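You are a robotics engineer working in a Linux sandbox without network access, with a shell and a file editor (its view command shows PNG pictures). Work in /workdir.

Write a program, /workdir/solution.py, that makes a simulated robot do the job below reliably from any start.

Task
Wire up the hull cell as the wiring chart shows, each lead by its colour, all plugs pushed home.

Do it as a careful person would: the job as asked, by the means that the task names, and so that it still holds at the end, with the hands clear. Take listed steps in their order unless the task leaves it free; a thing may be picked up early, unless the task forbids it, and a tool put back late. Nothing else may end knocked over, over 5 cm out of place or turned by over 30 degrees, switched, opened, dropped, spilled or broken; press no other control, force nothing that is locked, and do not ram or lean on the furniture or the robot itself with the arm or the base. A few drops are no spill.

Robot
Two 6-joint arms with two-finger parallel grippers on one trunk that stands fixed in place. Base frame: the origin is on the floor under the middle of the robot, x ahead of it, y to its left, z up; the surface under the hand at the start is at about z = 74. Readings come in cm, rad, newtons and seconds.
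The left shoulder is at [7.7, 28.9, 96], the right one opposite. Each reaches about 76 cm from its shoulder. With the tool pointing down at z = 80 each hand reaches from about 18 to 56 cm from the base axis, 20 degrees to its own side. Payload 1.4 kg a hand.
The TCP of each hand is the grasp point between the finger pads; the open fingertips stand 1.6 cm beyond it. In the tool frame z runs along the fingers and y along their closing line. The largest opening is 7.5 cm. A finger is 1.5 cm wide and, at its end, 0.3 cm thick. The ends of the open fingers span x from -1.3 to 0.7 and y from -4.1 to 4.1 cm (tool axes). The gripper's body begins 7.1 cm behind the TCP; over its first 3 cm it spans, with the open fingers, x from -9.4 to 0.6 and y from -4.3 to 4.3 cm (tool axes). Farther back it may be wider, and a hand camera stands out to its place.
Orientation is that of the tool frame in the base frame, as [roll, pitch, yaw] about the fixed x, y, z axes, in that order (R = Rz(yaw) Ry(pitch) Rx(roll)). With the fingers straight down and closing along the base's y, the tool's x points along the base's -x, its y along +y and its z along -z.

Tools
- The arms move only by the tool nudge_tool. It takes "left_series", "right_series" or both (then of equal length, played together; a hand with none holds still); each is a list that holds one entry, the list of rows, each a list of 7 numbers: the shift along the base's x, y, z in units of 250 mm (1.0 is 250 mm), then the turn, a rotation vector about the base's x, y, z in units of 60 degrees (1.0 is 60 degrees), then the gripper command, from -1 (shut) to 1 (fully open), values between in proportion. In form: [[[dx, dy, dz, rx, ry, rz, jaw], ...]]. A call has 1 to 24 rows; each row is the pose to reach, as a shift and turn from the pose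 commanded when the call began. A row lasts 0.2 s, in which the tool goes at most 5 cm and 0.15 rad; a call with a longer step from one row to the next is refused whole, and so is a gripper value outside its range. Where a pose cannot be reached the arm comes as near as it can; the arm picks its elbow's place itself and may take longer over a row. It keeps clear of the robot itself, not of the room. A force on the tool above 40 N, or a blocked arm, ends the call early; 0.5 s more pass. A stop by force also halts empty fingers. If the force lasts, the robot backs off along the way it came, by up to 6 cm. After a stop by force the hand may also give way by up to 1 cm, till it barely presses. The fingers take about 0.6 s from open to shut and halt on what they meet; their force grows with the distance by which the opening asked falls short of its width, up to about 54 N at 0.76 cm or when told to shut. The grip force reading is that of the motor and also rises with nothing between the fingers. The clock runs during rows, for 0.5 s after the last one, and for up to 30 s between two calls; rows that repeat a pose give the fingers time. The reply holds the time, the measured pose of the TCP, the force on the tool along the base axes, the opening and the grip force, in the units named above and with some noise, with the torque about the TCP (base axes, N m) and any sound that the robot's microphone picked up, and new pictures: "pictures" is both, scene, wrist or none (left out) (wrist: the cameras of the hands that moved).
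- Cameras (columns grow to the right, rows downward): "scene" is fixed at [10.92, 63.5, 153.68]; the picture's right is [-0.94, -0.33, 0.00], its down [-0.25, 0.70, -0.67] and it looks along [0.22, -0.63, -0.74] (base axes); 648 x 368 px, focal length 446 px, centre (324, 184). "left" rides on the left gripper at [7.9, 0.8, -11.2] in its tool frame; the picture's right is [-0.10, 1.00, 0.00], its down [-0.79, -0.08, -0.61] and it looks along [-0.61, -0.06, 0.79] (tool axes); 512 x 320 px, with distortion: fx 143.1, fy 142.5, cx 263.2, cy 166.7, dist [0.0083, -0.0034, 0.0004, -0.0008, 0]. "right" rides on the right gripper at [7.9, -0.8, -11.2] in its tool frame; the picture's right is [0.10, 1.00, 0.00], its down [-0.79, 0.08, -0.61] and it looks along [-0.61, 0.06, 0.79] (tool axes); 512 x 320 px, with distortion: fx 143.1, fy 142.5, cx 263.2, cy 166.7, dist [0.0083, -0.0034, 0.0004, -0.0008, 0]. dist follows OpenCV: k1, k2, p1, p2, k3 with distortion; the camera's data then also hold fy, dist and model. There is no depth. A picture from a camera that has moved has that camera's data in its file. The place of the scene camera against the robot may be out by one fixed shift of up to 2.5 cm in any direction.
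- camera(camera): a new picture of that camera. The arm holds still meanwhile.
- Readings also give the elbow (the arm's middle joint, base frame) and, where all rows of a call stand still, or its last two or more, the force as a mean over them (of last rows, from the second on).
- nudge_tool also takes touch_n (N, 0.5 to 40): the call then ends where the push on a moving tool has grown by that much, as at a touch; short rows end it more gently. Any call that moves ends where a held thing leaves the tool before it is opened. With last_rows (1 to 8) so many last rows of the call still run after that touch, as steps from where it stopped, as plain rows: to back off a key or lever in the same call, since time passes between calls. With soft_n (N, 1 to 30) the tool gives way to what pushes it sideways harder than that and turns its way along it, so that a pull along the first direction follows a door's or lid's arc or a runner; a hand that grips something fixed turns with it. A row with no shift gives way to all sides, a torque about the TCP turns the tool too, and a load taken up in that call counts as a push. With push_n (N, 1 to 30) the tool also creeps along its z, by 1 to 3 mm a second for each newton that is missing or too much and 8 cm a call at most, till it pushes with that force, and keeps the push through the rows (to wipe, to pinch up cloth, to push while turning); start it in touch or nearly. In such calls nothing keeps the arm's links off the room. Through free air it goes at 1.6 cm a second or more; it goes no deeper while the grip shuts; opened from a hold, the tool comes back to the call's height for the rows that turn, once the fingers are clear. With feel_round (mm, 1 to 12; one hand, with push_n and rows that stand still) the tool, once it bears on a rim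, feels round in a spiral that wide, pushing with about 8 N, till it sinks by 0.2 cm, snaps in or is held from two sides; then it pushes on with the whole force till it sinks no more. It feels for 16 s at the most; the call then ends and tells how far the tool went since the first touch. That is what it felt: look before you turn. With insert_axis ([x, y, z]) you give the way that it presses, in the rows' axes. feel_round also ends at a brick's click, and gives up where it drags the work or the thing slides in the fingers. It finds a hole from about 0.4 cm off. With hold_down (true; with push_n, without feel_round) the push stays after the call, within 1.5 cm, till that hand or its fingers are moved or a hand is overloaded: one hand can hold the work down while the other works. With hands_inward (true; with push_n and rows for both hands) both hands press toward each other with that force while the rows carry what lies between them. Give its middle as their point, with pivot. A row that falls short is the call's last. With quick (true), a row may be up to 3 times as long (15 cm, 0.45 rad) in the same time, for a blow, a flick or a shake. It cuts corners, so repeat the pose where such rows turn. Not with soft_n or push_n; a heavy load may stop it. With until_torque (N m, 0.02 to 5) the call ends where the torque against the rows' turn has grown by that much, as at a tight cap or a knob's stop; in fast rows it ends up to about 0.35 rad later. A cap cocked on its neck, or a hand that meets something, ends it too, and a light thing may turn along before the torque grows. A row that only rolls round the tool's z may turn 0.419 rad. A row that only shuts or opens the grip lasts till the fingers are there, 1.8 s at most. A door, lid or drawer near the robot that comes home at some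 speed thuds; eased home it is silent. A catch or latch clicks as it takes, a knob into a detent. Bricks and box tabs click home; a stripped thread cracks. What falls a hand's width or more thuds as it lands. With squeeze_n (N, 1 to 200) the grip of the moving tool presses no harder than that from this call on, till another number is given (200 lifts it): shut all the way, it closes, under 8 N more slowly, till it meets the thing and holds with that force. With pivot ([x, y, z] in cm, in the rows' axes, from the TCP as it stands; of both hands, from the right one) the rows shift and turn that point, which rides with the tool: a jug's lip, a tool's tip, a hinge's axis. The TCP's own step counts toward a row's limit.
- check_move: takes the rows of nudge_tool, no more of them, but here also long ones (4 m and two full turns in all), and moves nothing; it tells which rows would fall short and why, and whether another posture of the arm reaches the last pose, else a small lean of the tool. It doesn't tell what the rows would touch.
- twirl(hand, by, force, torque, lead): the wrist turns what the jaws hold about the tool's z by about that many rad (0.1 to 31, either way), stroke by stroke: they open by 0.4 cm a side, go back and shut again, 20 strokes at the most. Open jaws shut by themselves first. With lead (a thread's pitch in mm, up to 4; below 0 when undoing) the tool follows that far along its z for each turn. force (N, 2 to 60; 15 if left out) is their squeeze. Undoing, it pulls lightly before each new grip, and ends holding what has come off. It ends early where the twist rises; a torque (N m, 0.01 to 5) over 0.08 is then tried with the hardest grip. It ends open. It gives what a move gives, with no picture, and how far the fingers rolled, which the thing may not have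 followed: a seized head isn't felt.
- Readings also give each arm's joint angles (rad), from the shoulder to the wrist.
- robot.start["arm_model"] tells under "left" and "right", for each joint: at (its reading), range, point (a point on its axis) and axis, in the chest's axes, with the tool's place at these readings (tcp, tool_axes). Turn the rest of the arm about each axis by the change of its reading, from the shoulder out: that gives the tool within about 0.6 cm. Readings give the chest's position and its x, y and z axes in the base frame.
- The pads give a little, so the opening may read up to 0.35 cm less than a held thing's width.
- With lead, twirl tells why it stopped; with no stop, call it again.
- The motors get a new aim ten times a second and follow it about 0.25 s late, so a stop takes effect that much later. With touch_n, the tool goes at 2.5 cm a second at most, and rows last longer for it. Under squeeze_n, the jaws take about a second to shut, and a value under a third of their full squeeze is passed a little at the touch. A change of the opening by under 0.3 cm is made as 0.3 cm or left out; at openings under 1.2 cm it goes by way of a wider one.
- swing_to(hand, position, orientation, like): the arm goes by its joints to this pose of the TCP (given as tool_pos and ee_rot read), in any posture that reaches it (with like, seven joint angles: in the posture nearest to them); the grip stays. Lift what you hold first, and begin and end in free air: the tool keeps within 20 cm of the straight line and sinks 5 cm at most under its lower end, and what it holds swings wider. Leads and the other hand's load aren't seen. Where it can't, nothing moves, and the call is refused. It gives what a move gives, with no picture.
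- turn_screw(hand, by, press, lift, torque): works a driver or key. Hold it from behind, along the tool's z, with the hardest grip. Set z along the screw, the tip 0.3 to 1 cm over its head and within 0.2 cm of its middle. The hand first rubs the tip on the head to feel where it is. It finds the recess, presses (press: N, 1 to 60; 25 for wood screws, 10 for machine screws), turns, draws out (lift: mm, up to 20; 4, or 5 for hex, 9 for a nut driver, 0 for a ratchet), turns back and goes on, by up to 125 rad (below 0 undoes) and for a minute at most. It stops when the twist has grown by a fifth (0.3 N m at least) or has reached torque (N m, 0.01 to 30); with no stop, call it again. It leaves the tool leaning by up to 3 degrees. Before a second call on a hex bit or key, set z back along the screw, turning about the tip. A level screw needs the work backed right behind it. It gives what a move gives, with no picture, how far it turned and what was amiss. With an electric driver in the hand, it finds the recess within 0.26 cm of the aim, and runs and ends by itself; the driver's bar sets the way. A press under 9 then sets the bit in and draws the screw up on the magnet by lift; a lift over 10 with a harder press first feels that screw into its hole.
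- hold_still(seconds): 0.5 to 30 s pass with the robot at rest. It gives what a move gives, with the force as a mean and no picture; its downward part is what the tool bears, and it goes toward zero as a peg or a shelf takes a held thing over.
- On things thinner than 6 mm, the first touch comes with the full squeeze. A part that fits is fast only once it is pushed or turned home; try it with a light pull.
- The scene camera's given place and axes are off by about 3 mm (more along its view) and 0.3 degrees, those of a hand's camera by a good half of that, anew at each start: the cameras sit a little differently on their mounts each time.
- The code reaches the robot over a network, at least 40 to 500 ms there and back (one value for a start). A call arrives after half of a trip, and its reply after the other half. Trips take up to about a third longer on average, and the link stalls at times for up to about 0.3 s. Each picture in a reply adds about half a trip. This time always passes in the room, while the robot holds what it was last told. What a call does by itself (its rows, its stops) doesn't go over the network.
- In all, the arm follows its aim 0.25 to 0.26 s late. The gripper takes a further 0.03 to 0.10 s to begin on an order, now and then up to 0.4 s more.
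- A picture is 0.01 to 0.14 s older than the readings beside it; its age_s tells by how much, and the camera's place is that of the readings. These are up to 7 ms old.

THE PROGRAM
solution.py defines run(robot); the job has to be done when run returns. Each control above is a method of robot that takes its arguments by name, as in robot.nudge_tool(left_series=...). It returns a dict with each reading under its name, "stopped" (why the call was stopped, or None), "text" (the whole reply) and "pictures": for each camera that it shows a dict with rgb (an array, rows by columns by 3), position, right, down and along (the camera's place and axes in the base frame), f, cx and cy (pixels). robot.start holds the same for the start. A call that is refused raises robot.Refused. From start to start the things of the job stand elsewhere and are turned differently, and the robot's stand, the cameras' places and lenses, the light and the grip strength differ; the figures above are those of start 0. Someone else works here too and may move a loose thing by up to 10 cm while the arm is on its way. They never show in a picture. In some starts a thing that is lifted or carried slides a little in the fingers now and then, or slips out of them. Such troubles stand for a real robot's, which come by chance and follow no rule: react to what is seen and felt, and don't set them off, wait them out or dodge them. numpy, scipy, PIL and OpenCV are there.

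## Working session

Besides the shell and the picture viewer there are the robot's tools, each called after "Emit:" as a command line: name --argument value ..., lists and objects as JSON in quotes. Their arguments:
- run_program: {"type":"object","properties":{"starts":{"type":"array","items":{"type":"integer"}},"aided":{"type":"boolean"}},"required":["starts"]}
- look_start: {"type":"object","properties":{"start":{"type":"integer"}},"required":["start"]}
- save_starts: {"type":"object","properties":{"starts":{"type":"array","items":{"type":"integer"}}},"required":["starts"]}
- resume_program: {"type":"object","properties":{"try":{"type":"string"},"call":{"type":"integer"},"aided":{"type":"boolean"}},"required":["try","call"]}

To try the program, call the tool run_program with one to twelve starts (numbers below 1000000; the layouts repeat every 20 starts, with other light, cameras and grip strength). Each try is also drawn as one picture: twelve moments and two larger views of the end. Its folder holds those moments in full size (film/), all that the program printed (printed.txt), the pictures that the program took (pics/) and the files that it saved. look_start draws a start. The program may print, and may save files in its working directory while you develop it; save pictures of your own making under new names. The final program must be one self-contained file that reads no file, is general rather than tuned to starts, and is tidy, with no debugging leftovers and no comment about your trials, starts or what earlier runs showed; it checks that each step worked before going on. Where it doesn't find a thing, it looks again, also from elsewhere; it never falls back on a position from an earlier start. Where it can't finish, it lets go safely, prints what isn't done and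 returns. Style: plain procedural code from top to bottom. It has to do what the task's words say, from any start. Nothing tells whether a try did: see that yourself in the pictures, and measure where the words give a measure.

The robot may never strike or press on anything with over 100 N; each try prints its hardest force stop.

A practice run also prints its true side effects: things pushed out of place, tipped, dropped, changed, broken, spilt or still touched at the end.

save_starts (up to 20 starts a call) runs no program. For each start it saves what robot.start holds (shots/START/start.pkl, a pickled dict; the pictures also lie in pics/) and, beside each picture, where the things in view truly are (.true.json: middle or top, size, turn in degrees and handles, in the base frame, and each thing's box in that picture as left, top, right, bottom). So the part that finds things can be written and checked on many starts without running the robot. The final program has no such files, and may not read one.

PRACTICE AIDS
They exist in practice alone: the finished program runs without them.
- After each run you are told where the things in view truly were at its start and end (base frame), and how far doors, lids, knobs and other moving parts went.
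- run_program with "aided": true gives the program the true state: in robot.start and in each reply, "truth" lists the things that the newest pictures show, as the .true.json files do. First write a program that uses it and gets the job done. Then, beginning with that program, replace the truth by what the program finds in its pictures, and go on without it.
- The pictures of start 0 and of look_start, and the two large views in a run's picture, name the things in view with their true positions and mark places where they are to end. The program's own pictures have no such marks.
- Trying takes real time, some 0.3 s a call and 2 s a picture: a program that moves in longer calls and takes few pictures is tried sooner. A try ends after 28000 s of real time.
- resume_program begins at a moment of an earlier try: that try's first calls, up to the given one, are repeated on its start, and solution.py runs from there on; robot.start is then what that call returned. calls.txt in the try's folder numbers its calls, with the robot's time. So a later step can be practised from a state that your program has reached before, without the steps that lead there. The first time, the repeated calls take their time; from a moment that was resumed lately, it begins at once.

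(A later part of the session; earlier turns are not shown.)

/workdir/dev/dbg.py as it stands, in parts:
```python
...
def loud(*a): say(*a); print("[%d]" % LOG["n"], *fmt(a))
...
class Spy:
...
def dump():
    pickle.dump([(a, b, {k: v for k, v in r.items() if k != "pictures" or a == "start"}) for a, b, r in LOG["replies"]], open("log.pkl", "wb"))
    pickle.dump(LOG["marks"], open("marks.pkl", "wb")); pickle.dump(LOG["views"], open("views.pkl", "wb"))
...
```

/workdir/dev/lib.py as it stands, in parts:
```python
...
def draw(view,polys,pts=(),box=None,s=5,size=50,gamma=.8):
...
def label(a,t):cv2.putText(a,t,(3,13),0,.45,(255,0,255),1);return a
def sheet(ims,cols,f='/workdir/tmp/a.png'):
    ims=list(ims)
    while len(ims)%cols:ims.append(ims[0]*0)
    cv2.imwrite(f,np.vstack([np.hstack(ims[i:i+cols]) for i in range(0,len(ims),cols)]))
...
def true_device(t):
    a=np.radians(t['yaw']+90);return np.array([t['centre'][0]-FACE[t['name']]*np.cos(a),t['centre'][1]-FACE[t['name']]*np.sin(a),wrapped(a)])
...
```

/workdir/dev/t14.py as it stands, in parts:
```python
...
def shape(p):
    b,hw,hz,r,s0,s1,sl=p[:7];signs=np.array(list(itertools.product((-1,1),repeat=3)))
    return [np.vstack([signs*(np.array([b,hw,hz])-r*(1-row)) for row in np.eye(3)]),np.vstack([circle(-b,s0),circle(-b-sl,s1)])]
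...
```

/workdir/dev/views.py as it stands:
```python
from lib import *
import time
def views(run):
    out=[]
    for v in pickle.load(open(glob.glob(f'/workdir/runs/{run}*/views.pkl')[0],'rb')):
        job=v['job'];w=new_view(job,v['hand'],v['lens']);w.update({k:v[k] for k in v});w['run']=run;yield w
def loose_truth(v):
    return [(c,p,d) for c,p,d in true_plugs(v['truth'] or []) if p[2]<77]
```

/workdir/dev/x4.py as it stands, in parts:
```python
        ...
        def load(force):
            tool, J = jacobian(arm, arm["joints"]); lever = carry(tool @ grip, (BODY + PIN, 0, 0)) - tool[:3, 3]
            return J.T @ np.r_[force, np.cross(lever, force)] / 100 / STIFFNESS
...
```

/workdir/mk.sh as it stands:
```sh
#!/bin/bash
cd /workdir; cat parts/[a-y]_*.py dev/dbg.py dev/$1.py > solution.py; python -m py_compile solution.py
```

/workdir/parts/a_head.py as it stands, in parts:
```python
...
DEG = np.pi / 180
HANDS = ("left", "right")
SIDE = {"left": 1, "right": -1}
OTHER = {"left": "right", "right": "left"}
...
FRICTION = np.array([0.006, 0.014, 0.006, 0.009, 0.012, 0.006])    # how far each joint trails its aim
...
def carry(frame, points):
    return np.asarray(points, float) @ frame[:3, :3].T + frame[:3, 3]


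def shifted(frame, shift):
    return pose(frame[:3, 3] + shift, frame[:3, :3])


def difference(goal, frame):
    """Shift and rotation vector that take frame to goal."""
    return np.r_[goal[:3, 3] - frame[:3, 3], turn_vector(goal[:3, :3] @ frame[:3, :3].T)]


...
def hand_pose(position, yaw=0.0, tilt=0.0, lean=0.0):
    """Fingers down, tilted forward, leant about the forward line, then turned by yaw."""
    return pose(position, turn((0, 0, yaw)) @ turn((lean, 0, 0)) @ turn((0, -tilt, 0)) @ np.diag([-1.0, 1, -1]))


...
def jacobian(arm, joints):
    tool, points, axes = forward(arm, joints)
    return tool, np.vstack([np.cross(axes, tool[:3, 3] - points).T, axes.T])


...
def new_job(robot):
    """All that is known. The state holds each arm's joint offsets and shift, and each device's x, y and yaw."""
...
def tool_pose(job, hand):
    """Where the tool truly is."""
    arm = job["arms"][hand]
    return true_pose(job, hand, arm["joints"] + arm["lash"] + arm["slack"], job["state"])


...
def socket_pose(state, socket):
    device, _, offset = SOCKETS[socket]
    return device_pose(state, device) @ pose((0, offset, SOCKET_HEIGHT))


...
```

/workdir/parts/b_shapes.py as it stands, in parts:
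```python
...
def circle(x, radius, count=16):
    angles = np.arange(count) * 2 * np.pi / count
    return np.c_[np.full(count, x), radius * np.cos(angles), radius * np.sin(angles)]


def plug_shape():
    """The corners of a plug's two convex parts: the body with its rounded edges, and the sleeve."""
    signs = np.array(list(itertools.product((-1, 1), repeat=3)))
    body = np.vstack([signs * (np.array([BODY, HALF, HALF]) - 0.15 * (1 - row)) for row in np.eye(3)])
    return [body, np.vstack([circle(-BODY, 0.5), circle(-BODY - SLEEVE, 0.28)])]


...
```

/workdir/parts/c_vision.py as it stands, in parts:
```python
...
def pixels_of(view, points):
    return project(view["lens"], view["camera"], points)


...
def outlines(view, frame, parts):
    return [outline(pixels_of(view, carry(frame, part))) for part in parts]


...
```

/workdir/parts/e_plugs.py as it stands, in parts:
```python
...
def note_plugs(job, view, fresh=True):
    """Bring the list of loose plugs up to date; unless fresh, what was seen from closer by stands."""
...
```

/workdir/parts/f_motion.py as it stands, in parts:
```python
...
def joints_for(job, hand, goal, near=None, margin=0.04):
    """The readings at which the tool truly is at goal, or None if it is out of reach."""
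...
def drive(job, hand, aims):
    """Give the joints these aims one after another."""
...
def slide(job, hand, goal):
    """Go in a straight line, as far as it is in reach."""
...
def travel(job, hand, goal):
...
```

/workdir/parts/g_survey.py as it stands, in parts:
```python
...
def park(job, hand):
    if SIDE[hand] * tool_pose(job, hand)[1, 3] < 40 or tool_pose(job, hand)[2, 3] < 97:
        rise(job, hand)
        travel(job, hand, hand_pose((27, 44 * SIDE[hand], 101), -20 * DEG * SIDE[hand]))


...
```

View /workdir/tmp/a.png

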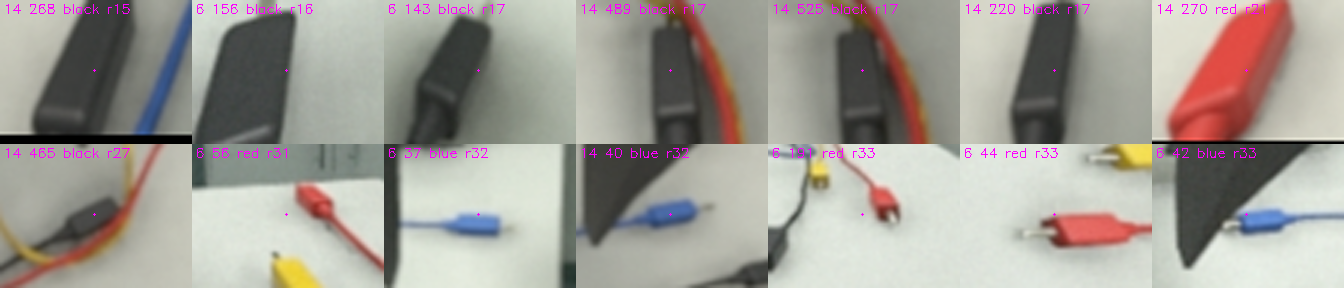

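View /workdir/tmp/b.png

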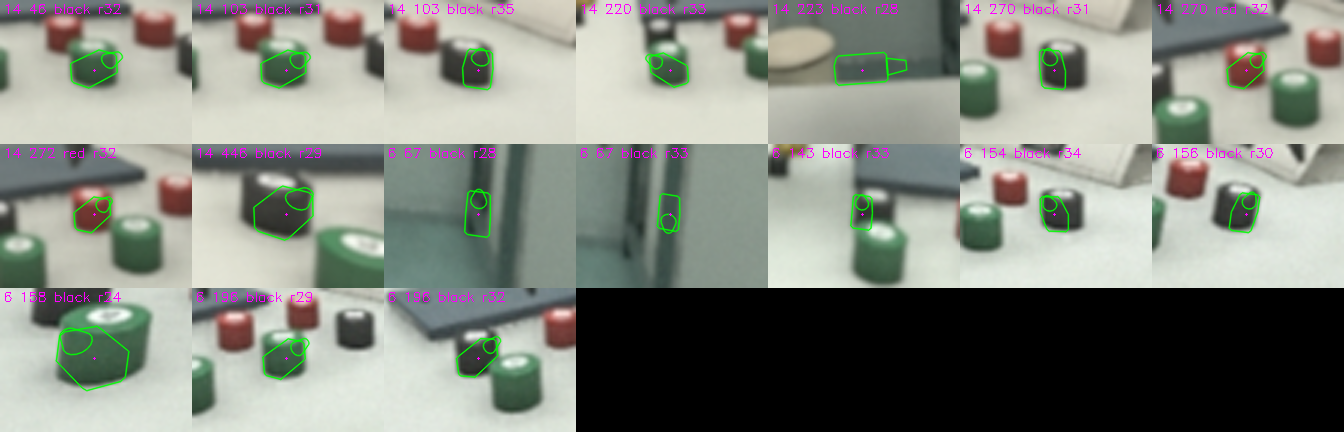

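```bash
cd /workdir/dev && cat > u4.py <<'E'
from views import *
import lib
ims=[]
for run,ns in (('024_start14',(489,220)),('024_start6',(143,187))):
    for v in views(run):
        if v['n'] in ns or (run[-1]=='6' and v['n']==188):
            print(run,v['n']);lib.note=lambda *a:print(*a) if a[1]=='black' else 0
            note_plugs(v['job'],v)
            a=v['lens']['rgb'][::-1,::-1,::-1];ims.append(np.ascontiguousarray(a));ims.append(cv2.cvtColor((v['tone']['black'][::-1,::-1]*255).astype(np.uint8),8))
sheet(ims,2)
E
python u4.py | cut -c1-170
```

```text
024_start14 220
plug black [38.5  55.75 74.7 ] 1.0576476 0.6363636363636364 0.7064464 [38.43 56.4  74.84] -63.22900511944289 33.514366545330624
plug black [31.  36.  74.7] 0.91591847 0.7166666666666667 0.051954348 [30.84 36.61 74.66] -85.58327527423859 17.193879830428113
plug black [17.5  36.25 74.7 ] 0.6809881 0.3167701863354037 0.8983867 [17.63 37.01 74.68] -92.26603136070094 25.09962136785576
plug black [17.75 44.5  74.7 ] 0.6452342 None None None None None
024_start14 489
plug black [33.   1.5 74.7] 1.059305 0.373134328358209 0.6234632 [33.13  1.19 74.76] 120.47142521351486 16.464102955701875
plug black [48.    5.25 74.7 ] 0.59896433 None None None None None
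plug black [17.75 -6.   74.7 ] 0.8026117 0.18181818181818182 1.0 [17.52 -6.43 74.78] 43.812228168771 24.638338278248597
plug black [13.5  -5.25 74.7 ] 0.51575595 None None None None None
024_start6 143
plug black [38.   35.25 74.7 ] 0.9555708 0.43103448275862066 0.6728404 [37.84 35.9  74.85] -73.89100100269202 26.075886549038664
plug black [44.75 35.   74.7 ] 0.86670834 0.4426229508196721 0.49458134 [45.44 35.53 74.78] -134.4465455990903 27.583332749674856
plug black [51.5  34.75 74.7 ] 0.8288602 0.40789473684210525 0.079741634 [52.24 35.71 74.84] -162.21955186069687 31.264674789372428
plug black [35.25 24.25 74.7 ] 0.6614515 0.463768115942029 0.35 [35.24 24.62 74.67] 71.2492043487644 16.95244177662964
plug black [38.25 43.   74.7 ] 0.77068245 0.6111111111111112 0.54238486 [37.47 43.37 74.7 ] -92.3252327025297 33.08339559428554
plug black [17.5  20.75 74.7 ] 0.73311734 0.37640449438202245 0.5917564 [17.52 20.98 74.88] -97.07292756086248 23.393760366722788
plug black [17.5  29.75 74.7 ] 0.5590619 None None None None None
024_start6 188
plug black [37.75 35.25 74.7 ] 0.9143512 0.3448275862068966 0.57293516 [37.75 35.18 74.87] -138.8341123045652 26.184964554219363
plug black [34.5  23.75 74.7 ] 0.7542847 0.37777777777777777 0.35150215 [34.77 24.19 74.93] 63.391526927106945 16.909559582324626
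plug black [44.25 34.75 74.7 ] 0.9614638 0.49019607843137253 0.2913486 [44.8  35.57 74.79] -160.68502728172925 29.183060866027574
plug black [50.75 34.5  74.7 ] 0.8804027 0.4375 0.16183673 [51.68 35.44 74.76] -167.9711702820989 33.352626078656876
plug black [38.25 43.   74.7 ] 0.9592205 0.5869565217391305 0.20497827 [38.2  42.5  74.75] -142.15912345761944 33.13006211037984
plug black [16.75 29.   74.7 ] 0.6585969 0.37254901960784315 0.8197503 [16.88 29.69 74.78] -97.68603617782334 24.533583076044234
```

View /workdir/tmp/a.png

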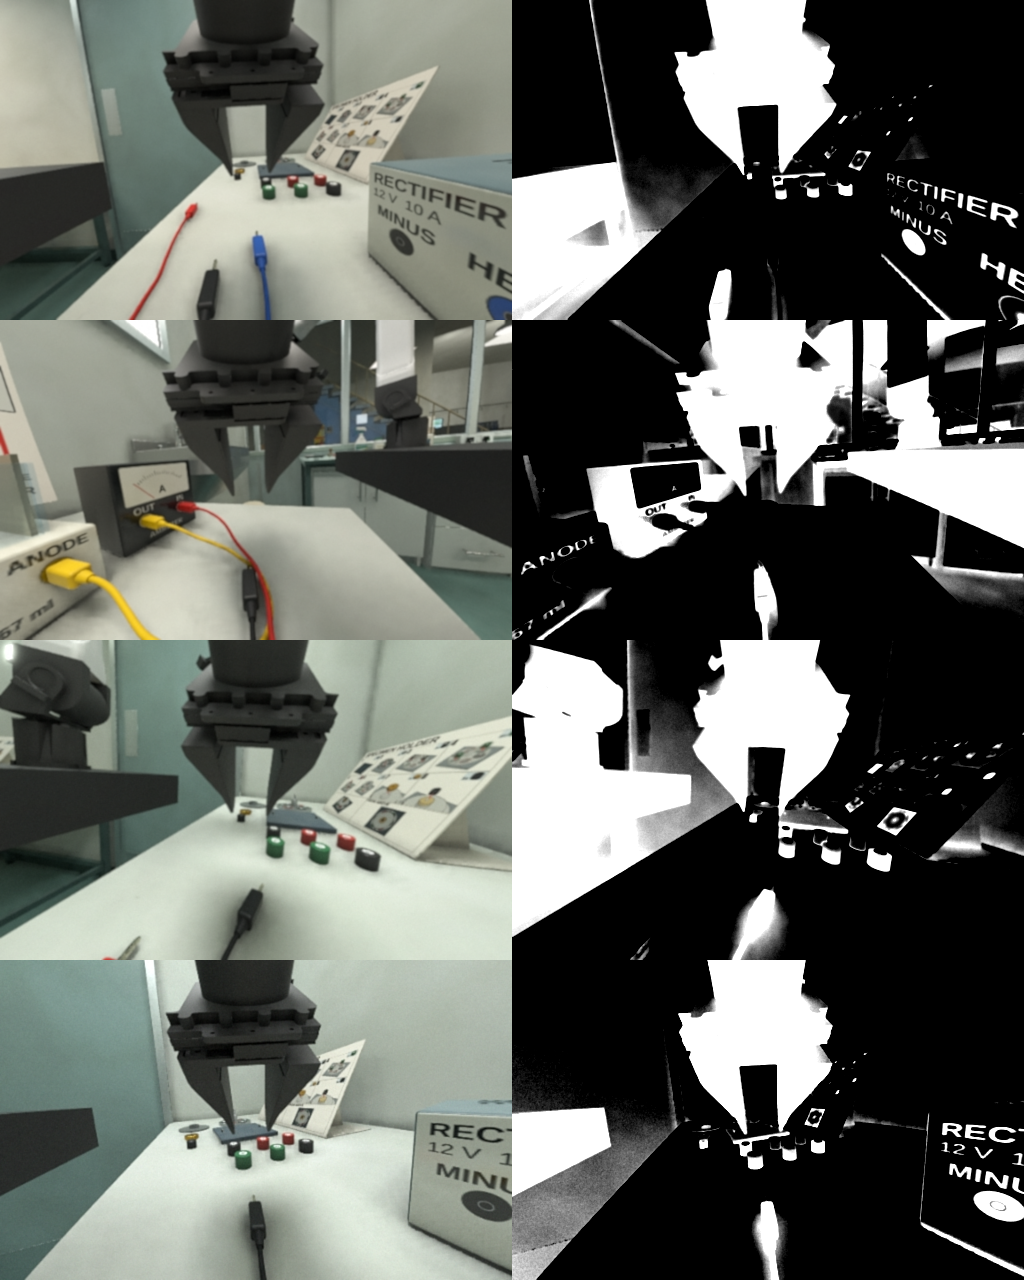

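```bash
cd /workdir && grep -E '^\[(30[3-9]|31[0-3])\]' runs/024_start6/notes.txt | grep -v -e absorb -e ' plug ' | cut -c1-420; ls runs/024_start6/film; cd dev; cat > u5.py <<'E'
from views import *
V={v['n']:v for v in views('024_start6')}
ns=[n for n in V if 296<=n<=315];print(ns)
sheet([label(np.ascontiguousarray(V[n]['lens']['rgb'][::-1,::-1,::-1]),str(n)) for n in ns][:4],2)
L=load('024_start6');print(np.array(L[306][1]['right_series'][0])*[25,25,25,60,60,60,1]);print(L[306][2]['text'][-900:])
E
python u5.py
```

```text
[303]     r 20 t 821.90 [30.59, 0.36, 76.41] F [-0.9, -1.4, 3.4] gap 3.24 0.10  
[304]     r 3 t 823.30 [30.64, 0.62, 76.69] F [-1.4, -1.5, 3.4] gap 1.35 50.10  
[304] * gripped [-0.25 -0.2  -0.41] 1.35 50.10
[305]     r 5 t 824.90 [30.62, 0.91, 83.47] F [0.1, -0.4, -2.3] gap 1.35 50.40  
[305] lag right [ -3.28 -15.17 -10.41  36.64  11.77  -4.63]
[305] mark picked
[306]     r 18 t 828.50 [40.97, -8.36, 84.06] F [-0.9, -0.3, -0.5] gap 1.29 50.00 stopped in row 16 (right hand): the force on the tool passed its limit at 58 N (the readings are from after the stop); the commanded pose is now the measured one 
[306] * TROUBLE the arm was stopped: stopped in row 16 (right hand): the force on the tool passed its limit at 58 N (the readings are from after the stop); the commanded pose is now the measured one
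[307]     r 14 t 831.90 [29.89, 0.39, 81.26] F [-4.9, -2.5, 2.4] gap 1.29 49.50  
[307] lag right [ 6.77 17.58  1.43 -5.77  4.22 -9.49]
[308]     r 3 t 833.10 [30.29, 0.6, 78.02] F [0.8, -0.1, 2.7] gap 1.29 50.20  
[308] lag right [  1.7   24.2   16.02 -20.87  21.05  -9.13]
[309]     r 15 t 836.90 [30.25, -0.12, 77.99] F [-0.4, -0.2, -1.4] gap 1.29 50.20  
[309] settle right [ 0.05  0.24 -0.54] [ 0.67  0.64  3.05 -5.39  7.9  -2.73]
[310]     r 20 t 841.50 [30.4, 0.58, 76.8] F [-2.2, -1.6, 0.1] gap 1.29 49.50  
[311]     r 3 t 842.90 [30.36, 0.53, 76.77] F [-2.0, -1.0, 1.4] gap 3.48 0.00  
[312]     r 6 t 844.70 [29.78, 0.22, 86.4] F [-0.2, -0.6, -3.0] gap 3.48 0.10  
[312] lag right [ 5.1  -2.47 -2.74 -5.27 24.22  4.55]
[313] mark step
[313] * STEP yellow [29.25  2.07] 109 right ANODE skew/tilt/lean [-12, 46, 0]   clutter 0.53 cost -11.16
00_0s.png
01_46s.png
02_114s.png
03_188s.png
04_308s.png
05_496s.png
06_759s.png
07_942s.png
08_1163s.png
09_1433s.png
10_1864s.png
11_2253s.png
[296, 298, 302, 313, 315]
[[  1.22  -1.08  -0.08   1.22  -0.39  -6.78  -1.  ]
 [  1.97  -2.11  -0.11   1.47  -0.05 -12.5   -1.  ]
 [  2.71  -3.14  -0.14   1.73   0.29 -18.22  -1.  ]
 [  3.45  -4.17  -0.17   2.     0.63 -23.94  -1.  ]
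 [  4.18  -5.2   -0.21   2.27   0.97 -29.66  -1.  ]
 [  4.92  -6.22  -0.24   2.55   1.3  -35.37  -1.  ]
 [  5.65  -7.25  -0.28   2.83   1.64 -41.07  -1.  ]
 [  6.39  -8.27  -0.32   3.12   1.98 -46.78  -1.  ]
 [  7.12  -9.29  -0.37   3.41   2.31 -52.48  -1.  ]
 [  7.86 -10.3   -0.39   3.74   2.62 -58.18  -1.  ]
 [  8.27 -11.49  -1.47   2.54   3.8  -63.95  -1.  ]
 [  9.41 -12.29  -1.17   3.43   3.75 -69.62  -1.  ]
 [  9.82 -13.46  -1.53   2.64   4.55 -75.36  -1.  ]
 [ 10.55 -14.47  -1.6    2.89   4.8  -81.06  -1.  ]
 [ 11.28 -15.48  -1.66   3.14   5.05 -86.76  -1.  ]
 [ 12.01 -16.49  -1.73   3.39   5.29 -92.45  -1.  ]
 [ 12.74 -17.49  -1.8    3.64   5.52 -98.14  -1.  ]
 [ 12.74 -17.49  -1.8    3.64   5.52 -98.14  -1.  ]]
eft_ee_rot: [3.121, -0.011, 2.819]
left_ft_force: [-0.7, 0.3, -0.1]
left_moment: [0.02, -0.01, -0.01]
left_finger_gap: 3.0
left_grip_force: 0.1
left_joint angles: [-0.459, 0.038, 0.0, 1.7, 1.396, 1.593, -0.784]
left_elbow: [8.71, 31.3, 122.4]
right_tool_pos: [40.97, -8.36, 84.06]
right_ee_rot: [2.984, 0.958, -2.728]
right_ft_force: [-0.9, -0.3, -0.5]
right_moment: [0.0, -0.03, -0.11]
right_finger_gap: 1.29
right_grip_force: 50.0
right_joint angles: [0.52, 0.258, 0.0, 2.48, -0.562, 1.501, 0.061]
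right_elbow: [13.59, -25.71, 121.52]
right joints allow a turn about the tool's z of: [1.92, -2.094]
chest position: [-0.02, -0.01, 96.0]
chest axes: [[1.0, 0.0, 0.0], [0.0, 1.0, 0.0], [0.0, 0.0, 1.0]]
stops so far: 3, the hardest at 58 N
stopped in row 16 (right hand): the force on the tool passed its limit at 58 N (the readings are from after the stop); the commanded pose is now the measured one
```

View /workdir/tmp/a.png

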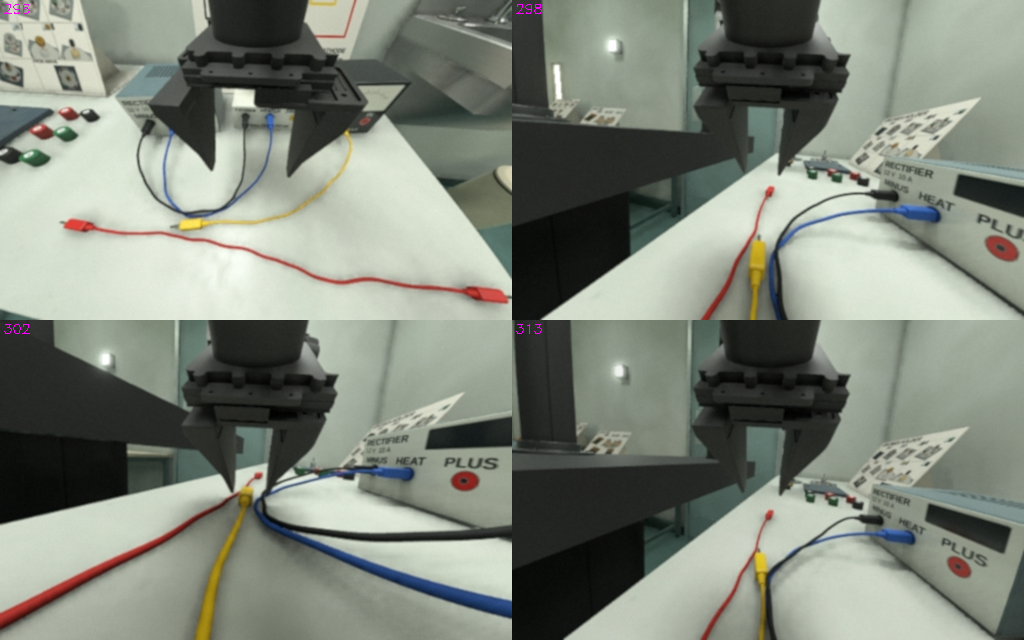

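```bash
cd /workdir && awk -F'[][]' '$2>=342 && $2<=426' runs/024_start6/notes.txt | grep -E ' (rub|push|\*)' | cut -c1-100; cd dev; cat > u6.py <<'E'
from views import *
ims=[]
for v in views('024_start6'):
    if v['n'] in (346,349,384,387,423,426):
        job=v['job'];held=job['arms'][v['hand']]['held']
        T={t['name']:t for t in v['truth']};yp=[t for t in v['truth'] if t['name']=='yellow plug' ]
        print(v['n'],[t['centre'] for t in yp],(v['tool']@held['grip'])[:3,3],true_device(T['hull cell']),job['state'][21:24], true_device(T['ammeter']) if 'ammeter' in T else '')
        P=outlines(v,v['tool']@held['grip'],plug_shape())+[pixels_of(v,carry(socket_pose(job['state'],'ANODE'),circle(0,1)))]
        ims.append(label(draw(v,P,s=5,size=40),str(v['n'])))
sheet(ims,3)
E
python u6.py
```

```text
[342] * gripped [-0.09 -0.23 -0.37] 1.32 49.80
[346] * held 0.63 [-0.04 -0.18 -0.17] [ 0.56 -9.2  -0.9 ]
[349] * held 0.56 [-0.03 -0.01  0.07] [ 0.09 -3.02 -1.25]
[349] * lined up ['PLUS', 'ANODE', 'IN']
[354] rub [0. 0.] [-0.04 -0.09] [-1.06 -0.07 -0.34] [-0.92 -0.32 -0.2 ]
[356] rub [0. 0.] [0.01 0.11] [-1.03 -0.4  -0.19] [-0.89 -0.54 -0.03]
[358] rub [0. 0.] [0.25 0.23] [-0.99  0.01  0.19] [-0.88 -0.    0.29]
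[360] rub [ 0.05 -0.05] [0.27 0.09] [-0.98  0.04 -0.11] [-0.89  0.11 -0.03]
[362] rub [-0.15  0.  ] [0.16 0.15] [-1.05 -0.17 -0.24] [-0.93 -0.45 -0.15]
[364] rub [-0.15  0.05] [0.17 0.32] [-0.99 -0.43  0.18] [-0.9 -0.5  0.3]
[366] rub [0.2  0.05] [0.55 0.25] [-1.    0.51  0.37] [-0.87  0.37  0.45]
[368] rub [0.2  0.05] [0.36 0.06] [-1.07  0.34 -0.03] [-0.9   0.24  0.11]
[370] rub [-0.15  0.05] [0.07 0.1 ] [-1.06 -0.04  0.14] [-0.89 -0.22  0.29]
[372] rub [-0.2  0. ] [-0.03  0.02] [-1.03 -0.21 -0.17] [-0.88 -0.41 -0.03]
[374] rub [0.2 0.1] [0.22 0.18] [-0.99  0.21  0.03] [-0.87  0.15  0.2 ]
[376] rub [-0.2   0.05] [-0.03  0.19] [-1.05 -0.34 -0.05] [-0.85 -0.58  0.15]
[378] rub [ 0.2  -0.25] [0.29 0.07] [-0.98  0.16 -0.27] [-0.89  0.14 -0.16]
[380] rub [-0.2   0.15] [0.08 0.33] [-1.03 -0.27  0.23] [-0.86 -0.56  0.41]
[384] * held 0.71 [-0.09 -0.01 -0.33] [-0.45 15.13 -0.24]
[387] * held 0.88 [-0.01  0.01  0.01] [-0.28 -0.59  0.62]
[387] * lined up ['PLUS', 'ANODE', 'IN']
[391] rub [0. 0.] [-0.   -0.09] [-0.84 -0.04  0.01] [-0.44 -0.26  0.11]
[393] rub [ 0.15 -0.05] [ 0.11 -0.13] [-0.57 -0.32 -0.05] [-0.2  -0.27  0.14]
[395] rub [ 0.15 -0.05] [ 0.4  -0.13] [-0.27 -0.15  0.01] [ 0.01 -0.22  0.11]
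[397] rub [ 0.15 -0.1 ] [ 0.58 -0.2 ] [-0.09 -0.18 -0.06] [ 0.13 -0.28  0.09]
[399] rub [0.2 0. ] [ 0.6  -0.16] [ 0.   -0.11 -0.03] [ 0.2  -0.26  0.09]
[401] rub [0.2 0. ] [ 0.6  -0.15] [ 0.07 -0.13 -0.06] [ 0.21 -0.26  0.11]
[403] rub [0.2 0. ] [ 0.6  -0.11] [ 0.04 -0.15  0.02] [ 0.19 -0.24  0.11]
[405] rub [0.2 0. ] [ 0.6  -0.12] [ 0.01 -0.3  -0.08] [ 0.18 -0.3   0.07]
[407] rub [0.2 0. ] [ 0.6  -0.07] [ 0.05 -0.16 -0.06] [ 0.21 -0.26  0.09]
[409] rub [0.2  0.05] [ 0.6  -0.01] [ 0.02 -0.11 -0.01] [ 0.14 -0.27  0.08]
[411] rub [0.2  0.05] [0.6  0.03] [ 0.   -0.16 -0.08] [ 0.2  -0.28  0.05]
[413] rub [0.25 0.  ] [0.6  0.07] [ 0.06 -0.09 -0.02] [ 0.16 -0.26  0.12]
[415] rub [0.25 0.  ] [0.6  0.08] [-0.01 -0.19 -0.07] [ 0.23 -0.27  0.05]
[417] rub [0.25 0.  ] [0.6  0.12] [-0.02 -0.1  -0.05] [ 0.21 -0.25  0.09]
[423] * held 0.70 [-0.01 -0.02  0.03] [ 0.67 -1.45  0.28]
[426] * held 0.83 [-0.02  0.01 -0.04] [-0.48  2.26 -0.44]
[426] * lined up ['PLUS', 'ANODE', 'IN']
346 [[45.3, -16.4, 77.7], [51.7, -25.6, 78.2]] [ 44.43 -16.56  78.22] [ 53.11 -10.42   0.07] [ 52.11 -10.77   0.06] [ 53.47 -28.46   0.16]
349 [[49.1, -16.0, 76.2], [51.7, -25.6, 78.2]] [ 48.25 -16.35  76.44] [ 53.11 -10.42   0.07] [ 52.11 -10.79   0.06] [ 53.47 -28.46   0.16]
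384 [[45.4, -16.3, 77.8], [51.7, -25.6, 78.2]] [ 44.52 -16.63  78.22] [ 53.11 -10.42   0.07] [ 52.1  -10.83   0.06] [ 53.47 -28.46   0.16]
387 [[49.4, -16.3, 76.3], [51.7, -25.6, 78.2]] [ 48.46 -16.62  76.28] [ 53.11 -10.42   0.07] [ 52.1  -10.8    0.06] [ 53.47 -28.46   0.16]
423 [[45.6, -15.9, 78.1], [51.7, -25.6, 78.2]] [ 44.6  -16.2   78.17] [ 53.11 -10.42   0.07] [ 52.1  -10.8    0.06] [ 53.47 -28.46   0.16]
426 [[49.6, -16.2, 76.3], [51.7, -25.6, 78.2]] [ 48.67 -16.63  76.38] [ 53.11 -10.42   0.07] [ 52.1  -10.8    0.06] [ 53.47 -28.46   0.16]
```

View /workdir/tmp/a.png

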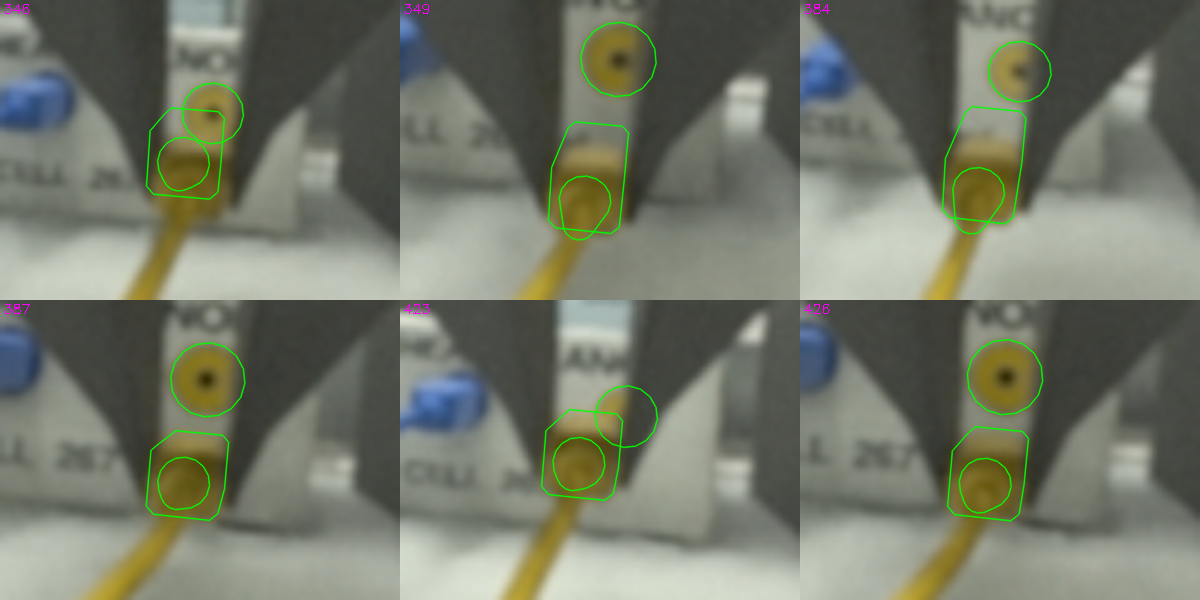

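```bash
cd /workdir && cat > dev/x7.py <<'E'

SIGNS = np.array([(1, *s) for s in itertools.product((1, -1), repeat=5)])[:, [1, 0, 2, 3, 4, 5]]
def shake2(job, hand, middle, variant, rows=10, ramp=1):
    arm = job["arms"][hand]
    swing = FRICTION
    if variant != "A":
        slope = jacobian(arm, middle)[1][:3] * [[1], [1], [2]]
        swing = min(SIGNS * FRICTION, key=lambda s: np.linalg.norm(slope @ s))
    top, low = (3.0, 0.4) if variant == "C" else (2.5, 0.8)
    rows += 4 * (variant == "C")
    start, count = arm["aim"], np.arange(rows)
    shares, sizes = np.minimum((count + 1) / ramp, 1), np.linspace(top, low, rows) * (-1) ** count
    drive(job, hand, [start + (middle - start) * share + size * swing for share, size in zip(shares, sizes)] + [middle])
def run(robot):
    job = new_job(Spy(robot)); R = []
    try:
        for hand in HANDS:
            park(job, OTHER[hand]); arm = job["arms"][hand]; s = SIDE[hand]
            for x, y, yaw in ((30, 30, 90), (34, 10, 0), (33, -12, -90), (36, -8, 0)):
                goal = hand_pose((x, y * s, 85), yaw * s * DEG, 46 * DEG)
                for variant in "ABC":
                    try: travel(job, hand, shifted(goal, (-1, 2 * s, 5)))
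                    except Trouble: continue
                    slide(job, hand, goal); E = []; arm["droop"] = np.zeros(6)
                    def rec(g): E.append(np.r_[difference(g, tool_pose(job, hand))[:3], (joints_for(job, hand, g, arm["joints"], 0) - arm["joints"]) * 1e3])
                    rec(goal); joints = joints_for(job, hand, goal, arm["joints"], 0)
                    for k in range(2):
                        shake2(job, hand, joints + arm["droop"], variant, ramp=2); rec(goal)
                        arm["droop"] = arm["droop"] + (0.8, 0.5)[k] * (joints - arm["joints"])
                    low = shifted(goal, (0, 0, -2)); shake2(job, hand, joints_for(job, hand, low, arm["joints"], 0) + arm["droop"], variant, 12, 6); rec(low)
                    R.append((hand, x, y, variant, np.array(E), arm["droop"]))
    except Exception: loud(traceback.format_exc()[-600:])
    finally: dump(); pickle.dump(R, open("R.pkl", "wb"))
E
./mk.sh x7
```

```text
(no output)
```

Emit:
run_program --starts '[14,6,0]' --aided true

```text
start 14: the program ran to its end; ended at 11 s after 3 calls; force stops 0; side effects: none; picture: runs/025_start14/film.png
truly, at the start (base frame, cm): red lead middle [25.4, 23.2, 74.3]; red plug middle [23.4, 50.9, 74.7], turned 68.0 degrees; red plug middle [27.2, -4.4, 74.7], turned 102.0 degrees; yellow lead middle [31.0, 7.0, 74.3]; yellow plug middle [30.6, 26.7, 74.7], turned 124.0 degrees; yellow plug middle [31.6, -12.7, 74.7], turned 101.0 degrees; black lead middle [33.5, 13.2, 74.3]; black plug middle [30.7, 36.7, 74.7], turned 78.0 degrees; black plug middle [36.1, -10.4, 74.7], turned 90.0 degrees; blue lead middle [38.1, 17.3, 74.3]; blue plug middle [35.3, 40.8, 74.7], turned 101.0 degrees; blue plug middle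 [41.0, -6.3, 74.7], turned 99.0 degrees; rectifier middle [55.3, 31.3, 79.1], turned -89.0 degrees; ammeter middle [55.5, -7.2, 80.4], turned -98.0 degrees; hull cell middle [54.8, 11.3, 81.1], turned -88.0 degrees; green specimen middle [38.5, 56.0, 75.2], turned 58.0 degrees
truly, at the end (base frame, cm): red lead middle [25.4, 23.2, 74.3]; red plug middle [23.4, 50.9, 74.7], turned 68.0 degrees; red plug middle [27.2, -4.4, 74.7], turned 102.0 degrees; yellow lead middle [31.0, 7.0, 74.3]; yellow plug middle [30.6, 26.7, 74.7], turned 124.0 degrees; yellow plug middle [31.6, -12.7, 74.7], turned 101.0 degrees; black lead middle [33.5, 13.2, 74.3]; black plug middle [30.7, 36.7, 74.7], turned 78.0 degrees; black plug middle [36.1, -10.4, 74.7], turned 90.0 degrees; blue lead middle [38.1, 17.3, 74.3]; blue plug middle [35.3, 40.8, 74.7], turned 101.0 degrees; blue plug middle [41.0, -6.3, 74.7], turned 99.0 degrees; rectifier middle [55.3, 31.3, 79.1], turned -89.0 degrees; green specimen middle [38.5, 56.0, 75.2], turned 58.0 degrees; green specimen middle [45.5, 56.0, 75.2], turned -53.0 degrees; hull cell middle [54.8, 11.3, 81.1], turned -88.0 degrees
[3] Traceback (most recent call last):
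  File "solution.py", line 1441, in run
    rec(goal); joints = joints_for(job, hand, goal, arm["joints"], 0)
    ~~~^^^^^^
  File "solution.py", line 1440, in rec
    def rec(g): E.append(np.r_[difference(g, tool_pose(job, hand))[:3], (joints_for(job, hand, g, arm["joints"], 0) - arm["joints"]) * 1e3])
                                                                         ~~~~~~~~~~~~~~~~~~~~~~~~~~~~~~~~~~~~~~~~~~~^~~~~~~~~~~~~~~
TypeError: unsupported operand type(s) for -: 'NoneType' and 'float'

start 6: the program ran to its end; ended at 9 s after 3 calls; force stops 0; side effects: none; picture: runs/025_start6/film.png
truly, at the start (base frame, cm): red lead middle [27.2, -9.8, 74.3]; red plug middle [28.2, 17.9, 74.7], turned 62.0 degrees; red plug middle [26.1, -37.5, 74.7], turned 96.0 degrees; yellow lead middle [31.2, -8.0, 74.3]; yellow plug middle [31.6, 11.7, 74.7], turned 122.0 degrees; yellow plug middle [31.0, -27.7, 74.7], turned 99.0 degrees; black lead middle [37.0, 1.2, 74.3]; black plug middle [35.2, 24.8, 74.7], turned 76.0 degrees; black plug middle [38.5, -22.5, 74.7], turned 87.0 degrees; blue lead middle [44.5, -13.6, 74.3]; blue plug middle [43.5, 10.1, 74.7], turned 97.0 degrees; blue plug middle [45.7, -37.3, 74.7], turned 95.0 degrees; ammeter middle [58.8, -27.6, 80.4], turned -81.0 degrees; rectifier middle [57.1, 11.4, 79.1], turned -80.0 degrees; hull cell middle [59.1, -10.0, 81.1], turned -86.0 degrees; green specimen middle [38.5, 36.0, 75.2], turned 58.0 degrees
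truly, at the end (base frame, cm): red lead middle [27.2, -9.8, 74.3]; red plug middle [28.2, 17.9, 74.7], turned 62.0 degrees; red plug middle [26.1, -37.5, 74.7], turned 96.0 degrees; yellow lead middle [31.2, -8.0, 74.3]; yellow plug middle [31.6, 11.7, 74.7], turned 122.0 degrees; yellow plug middle [31.0, -27.7, 74.7], turned 99.0 degrees; black lead middle [37.0, 1.2, 74.3]; black plug middle [35.2, 24.8, 74.7], turned 76.0 degrees; black plug middle [38.5, -22.5, 74.7], turned 87.0 degrees; blue lead middle [44.5, -13.6, 74.3]; blue plug middle [43.5, 10.1, 74.7], turned 97.0 degrees; blue plug middle [45.7, -37.3, 74.7], turned 95.0 degrees; green specimen middle [38.5, 36.0, 75.2], turned 58.0 degrees; black specimen middle [38.5, 42.0, 75.2], turned -90.0 degrees; green specimen middle [45.5, 36.0, 75.2], turned -53.0 degrees; red specimen middle [45.5, 42.0, 75.2], turned 95.0 degrees
[3] Traceback (most recent call last):
  File "solution.py", line 1441, in run
    rec(goal); joints = joints_for(job, hand, goal, arm["joints"], 0)
    ~~~^^^^^^
  File "solution.py", line 1440, in rec
    def rec(g): E.append(np.r_[difference(g, tool_pose(job, hand))[:3], (joints_for(job, hand, g, arm["joints"], 0) - arm["joints"]) * 1e3])
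                                                                         ~~~~~~~~~~~~~~~~~~~~~~~~~~~~~~~~~~~~~~~~~~~^~~~~~~~~~~~~~~
TypeError: unsupported operand type(s) for -: 'NoneType' and 'float'

start 0: the program ran to its end; ended at 10 s after 3 calls; force stops 0; side effects: none; picture: runs/025_start0/film.png
truly, at the start (base frame, cm): red lead middle [19.5, -0.8, 74.3]; red plug middle [18.5, 26.9, 74.7], turned 66.0 degrees; red plug middle [20.2, -28.5, 74.7], turned 100.0 degrees; yellow lead middle [23.6, 3.4, 74.3]; yellow plug middle [23.0, 23.1, 74.7], turned 125.0 degrees; yellow plug middle [24.3, -16.3, 74.7], turned 102.0 degrees; black lead middle [43.1, 14.0, 74.3]; black plug middle [46.4, 37.5, 74.7], turned 7.0 degrees; black plug middle [39.7, -9.4, 74.7], turned 56.0 degrees; blue lead middle [35.3, 2.8, 74.3]; blue plug middle [34.0, 26.4, 74.7], turned 97.0 degrees; blue plug middle [36.8, -20.9, 74.7], turned 95.0 degrees; ammeter middle [49.6, -18.4, 80.4], turned -106.0 degrees; rectifier middle [54.1, 21.0, 79.1], turned -87.0 degrees; hull cell middle [53.6, 1.4, 81.1], turned -91.0 degrees; green specimen middle [33.5, 46.0, 75.2], turned 58.0 degrees
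truly, at the end (base frame, cm): red lead middle [19.5, -0.8, 74.3]; red plug middle [18.5, 26.9, 74.7], turned 66.0 degrees; red plug middle [20.2, -28.5, 74.7], turned 100.0 degrees; yellow lead middle [23.6, 3.4, 74.3]; yellow plug middle [23.0, 23.1, 74.7], turned 125.0 degrees; yellow plug middle [24.3, -16.3, 74.7], turned 102.0 degrees; black lead middle [43.1, 14.0, 74.3]; black plug middle [46.4, 37.5, 74.7], turned 7.0 degrees; black plug middle [39.7, -9.4, 74.7], turned 56.0 degrees; blue lead middle [35.3, 2.8, 74.3]; blue plug middle [34.0, 26.4, 74.7], turned 97.0 degrees; blue plug middle [36.8, -20.9, 74.7], turned 95.0 degrees; green specimen middle [33.5, 46.0, 75.2], turned 58.0 degrees; green specimen middle [40.5, 46.0, 75.2], turned -53.0 degrees; black specimen middle [33.5, 52.0, 75.2], turned -90.0 degrees; black specimen middle [47.5, 46.0, 75.2], turned 21.0 degrees
[3] Traceback (most recent call last):
  File "solution.py", line 1441, in run
    rec(goal); joints = joints_for(job, hand, goal, arm["joints"], 0)
    ~~~^^^^^^
  File "solution.py", line 1440, in rec
    def rec(g): E.append(np.r_[difference(g, tool_pose(job, hand))[:3], (joints_for(job, hand, g, arm["joints"], 0) - arm["joints"]) * 1e3])
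                                                                         ~~~~~~~~~~~~~~~~~~~~~~~~~~~~~~~~~~~~~~~~~~~^~~~~~~~~~~~~~~
TypeError: unsupported operand type(s) for -: 'NoneType' and 'float'
```

```bash
cd /workdir && cat > dev/u7.py <<'E'
from lib import *
R=sum([pickle.load(open(f,'rb')) for f in sorted(glob.glob('/workdir/runs/%s*/R.pkl'%sys.argv[1]))],[])
for v in sorted({r[3] for r in R}):
    E=np.array([r[4] for r in R if r[3]==v]);print(v,len(E))
    for k in range(E.shape[1]):print('  mean',E[:,k].mean(0).round(2),'rms',np.sqrt((E[:,k]**2).mean(0)).round(2))
E
cd dev; python u7.py 025
```

```text
(no output)
```

```bash
cd /workdir && python - <<'E'
s=open('dev/x7.py').read()
s=s.replace("((30, 30, 90), (34, 10, 0), (33, -12, -90), (36, -8, 0))","((34, 38, 90), (34, 10, 0), (33, -10, -85), (36, -8, 0))")
s=s.replace("                for variant in \"ABC\":","                if any(joints_for(job, hand, shifted(goal, (0, 0, d)), None, 0.06) is None for d in (-2, 0, 5)): continue\n                for variant in \"ABC\":")
open('dev/x7.py','w').write(s)
E
./mk.sh x7
```

```text
(no output)
```

Emit:
run_program --starts '[14,6]' --aided true

```text
start 14: the program ran to its end; ended at 374 s after 125 calls; force stops 0; side effects: none; picture: runs/026_start14/film.png
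truly, at the start (base frame, cm): red lead middle [25.4, 23.2, 74.3]; red plug middle [23.4, 50.9, 74.7], turned 68.0 degrees; red plug middle [27.2, -4.4, 74.7], turned 102.0 degrees; yellow lead middle [31.0, 7.0, 74.3]; yellow plug middle [30.6, 26.7, 74.7], turned 124.0 degrees; yellow plug middle [31.6, -12.7, 74.7], turned 101.0 degrees; black lead middle [33.5, 13.2, 74.3]; black plug middle [30.7, 36.7, 74.7], turned 78.0 degrees; black plug middle [36.1, -10.4, 74.7], turned 90.0 degrees; blue lead middle [38.1, 17.3, 74.3]; blue plug middle [35.3, 40.8, 74.7], turned 101.0 degrees; blue plug middle [41.0, -6.3, 74.7], turned 99.0 degrees; rectifier middle [55.3, 31.3, 79.1], turned -89.0 degrees; ammeter middle [55.5, -7.2, 80.4], turned -98.0 degrees; hull cell middle [54.8, 11.3, 81.1], turned -88.0 degrees; green specimen middle [38.5, 56.0, 75.2], turned 58.0 degrees
truly, at the end (base frame, cm): red lead middle [25.4, 23.2, 74.3]; red plug middle [23.4, 50.9, 74.7], turned 68.0 degrees; red plug middle [27.2, -4.4, 74.7], turned 102.0 degrees; yellow lead middle [31.0, 7.0, 74.3]; yellow plug middle [30.6, 26.7, 74.7], turned 124.0 degrees; yellow plug middle [31.6, -12.7, 74.7], turned 101.0 degrees; black lead middle [33.5, 13.2, 74.3]; black plug middle [30.7, 36.7, 74.7], turned 78.0 degrees; black plug middle [36.1, -10.4, 74.7], turned 90.0 degrees; blue lead middle [38.1, 17.3, 74.3]; blue plug middle [35.3, 40.8, 74.7], turned 101.0 degrees; blue plug middle [41.0, -6.3, 74.7], turned 99.0 degrees; hull cell middle [54.8, 11.3, 81.1], turned -88.0 degrees; ammeter middle [55.5, -7.2, 80.4], turned -98.0 degrees; rectifier middle [55.3, 31.3, 79.1], turned -89.0 degrees; green specimen middle [38.5, 56.0, 75.2], turned 58.0 degrees

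start 6: the program ran to its end; ended at 366 s after 125 calls; force stops 0; side effects: none; picture: runs/026_start6/film.png
truly, at the start (base frame, cm): red lead middle [27.2, -9.8, 74.3]; red plug middle [28.2, 17.9, 74.7], turned 62.0 degrees; red plug middle [26.1, -37.5, 74.7], turned 96.0 degrees; yellow lead middle [31.2, -8.0, 74.3]; yellow plug middle [31.6, 11.7, 74.7], turned 122.0 degrees; yellow plug middle [31.0, -27.7, 74.7], turned 99.0 degrees; black lead middle [37.0, 1.2, 74.3]; black plug middle [35.2, 24.8, 74.7], turned 76.0 degrees; black plug middle [38.5, -22.5, 74.7], turned 87.0 degrees; blue lead middle [44.5, -13.6, 74.3]; blue plug middle [43.5, 10.1, 74.7], turned 97.0 degrees; blue plug middle [45.7, -37.3, 74.7], turned 95.0 degrees; ammeter middle [58.8, -27.6, 80.4], turned -81.0 degrees; rectifier middle [57.1, 11.4, 79.1], turned -80.0 degrees; hull cell middle [59.1, -10.0, 81.1], turned -86.0 degrees; green specimen middle [38.5, 36.0, 75.2], turned 58.0 degrees
truly, at the end (base frame, cm): red lead middle [27.2, -9.8, 74.3]; red plug middle [28.2, 17.9, 74.7], turned 62.0 degrees; red plug middle [26.1, -37.5, 74.7], turned 96.0 degrees; yellow lead middle [31.2, -8.0, 74.3]; yellow plug middle [31.6, 11.7, 74.7], turned 122.0 degrees; yellow plug middle [31.0, -27.7, 74.7], turned 99.0 degrees; black lead middle [37.0, 1.2, 74.3]; black plug middle [35.2, 24.8, 74.7], turned 76.0 degrees; black plug middle [38.5, -22.5, 74.7], turned 87.0 degrees; blue lead middle [44.5, -13.6, 74.3]; blue plug middle [43.5, 10.1, 74.7], turned 97.0 degrees; blue plug middle [45.7, -37.3, 74.7], turned 95.0 degrees; rectifier middle [57.1, 11.4, 79.1], turned -80.0 degrees; thread guard middle [30.0, 51.5, 75.0], turned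 180.0 degrees; black specimen middle [38.5, 42.0, 75.2], turned -90.0 degrees; hull cell middle [59.1, -10.0, 81.1], turned -86.0 degrees
```

```bash
cd /workdir && cd dev; python u7.py 026
```

```text
A 16
  mean [ 0.08  0.02  0.16 -4.85 -2.49 -1.87  0.11 -2.35 -1.41] rms [0.14 0.16 0.22 6.05 4.65 7.02 7.76 6.09 4.61]
  mean [ 0.1  -0.02  0.13  0.4  -1.54 -0.85 -2.01  1.55  1.56] rms [0.14 0.12 0.17 2.72 4.29 5.57 5.62 3.63 3.74]
  mean [-0.01  0.05 -0.03 -1.04  0.36 -0.22  1.84 -0.74 -0.06] rms [0.12 0.1  0.13 2.99 4.12 4.7  6.13 2.41 4.2 ]
  mean [-0.03  0.01 -0.03  1.89  0.58 -1.15  2.56  0.47  0.92] rms [0.1  0.11 0.18 3.73 5.62 4.88 5.62 2.12 3.88]
B 16
  mean [ 0.09  0.02  0.2  -5.07 -3.71 -1.95 -0.83 -2.62 -3.7 ] rms [0.14 0.17 0.24 6.06 5.61 6.19 6.6  4.1  5.59]
  mean [ 0.09 -0.01  0.16 -0.04 -1.77 -2.5  -0.87  1.35 -0.12] rms [0.12 0.14 0.19 2.28 3.59 4.63 3.68 2.17 2.64]
  mean [ 0.03  0.01  0.05  0.44 -1.12 -0.35  0.86 -0.07  1.37] rms [0.06 0.06 0.13 1.61 3.66 2.98 3.64 1.91 2.97]
  mean [-0.05  0.   -0.19 -0.42  3.46  2.2  -1.17 -0.33  0.3 ] rms [0.1  0.1  0.22 1.71 3.97 3.65 4.07 2.16 3.28]
C 16
  mean [ 0.01 -0.    0.17 -2.8  -4.64  0.43  1.33 -2.91  0.94] rms [0.12 0.17 0.21 5.1  6.24 7.37 6.98 5.13 6.22]
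  mean [ 0.06 -0.02  0.12 -0.08 -2.64 -0.52 -1.    0.32  0.44] rms [0.11 0.1  0.17 1.24 3.99 3.47 4.01 2.53 1.32]
  mean [-0.   -0.    0.03  0.56 -1.02  0.85 -0.23  0.47  0.42] rms [0.07 0.06 0.09 1.58 3.11 2.82 3.21 3.07 2.49]
  mean [-0.02 -0.04 -0.05  0.32  0.95  0.2   1.16  0.08  0.88] rms [0.08 0.1  0.13 1.49 3.05 2.65 4.96 1.96 2.05]
```

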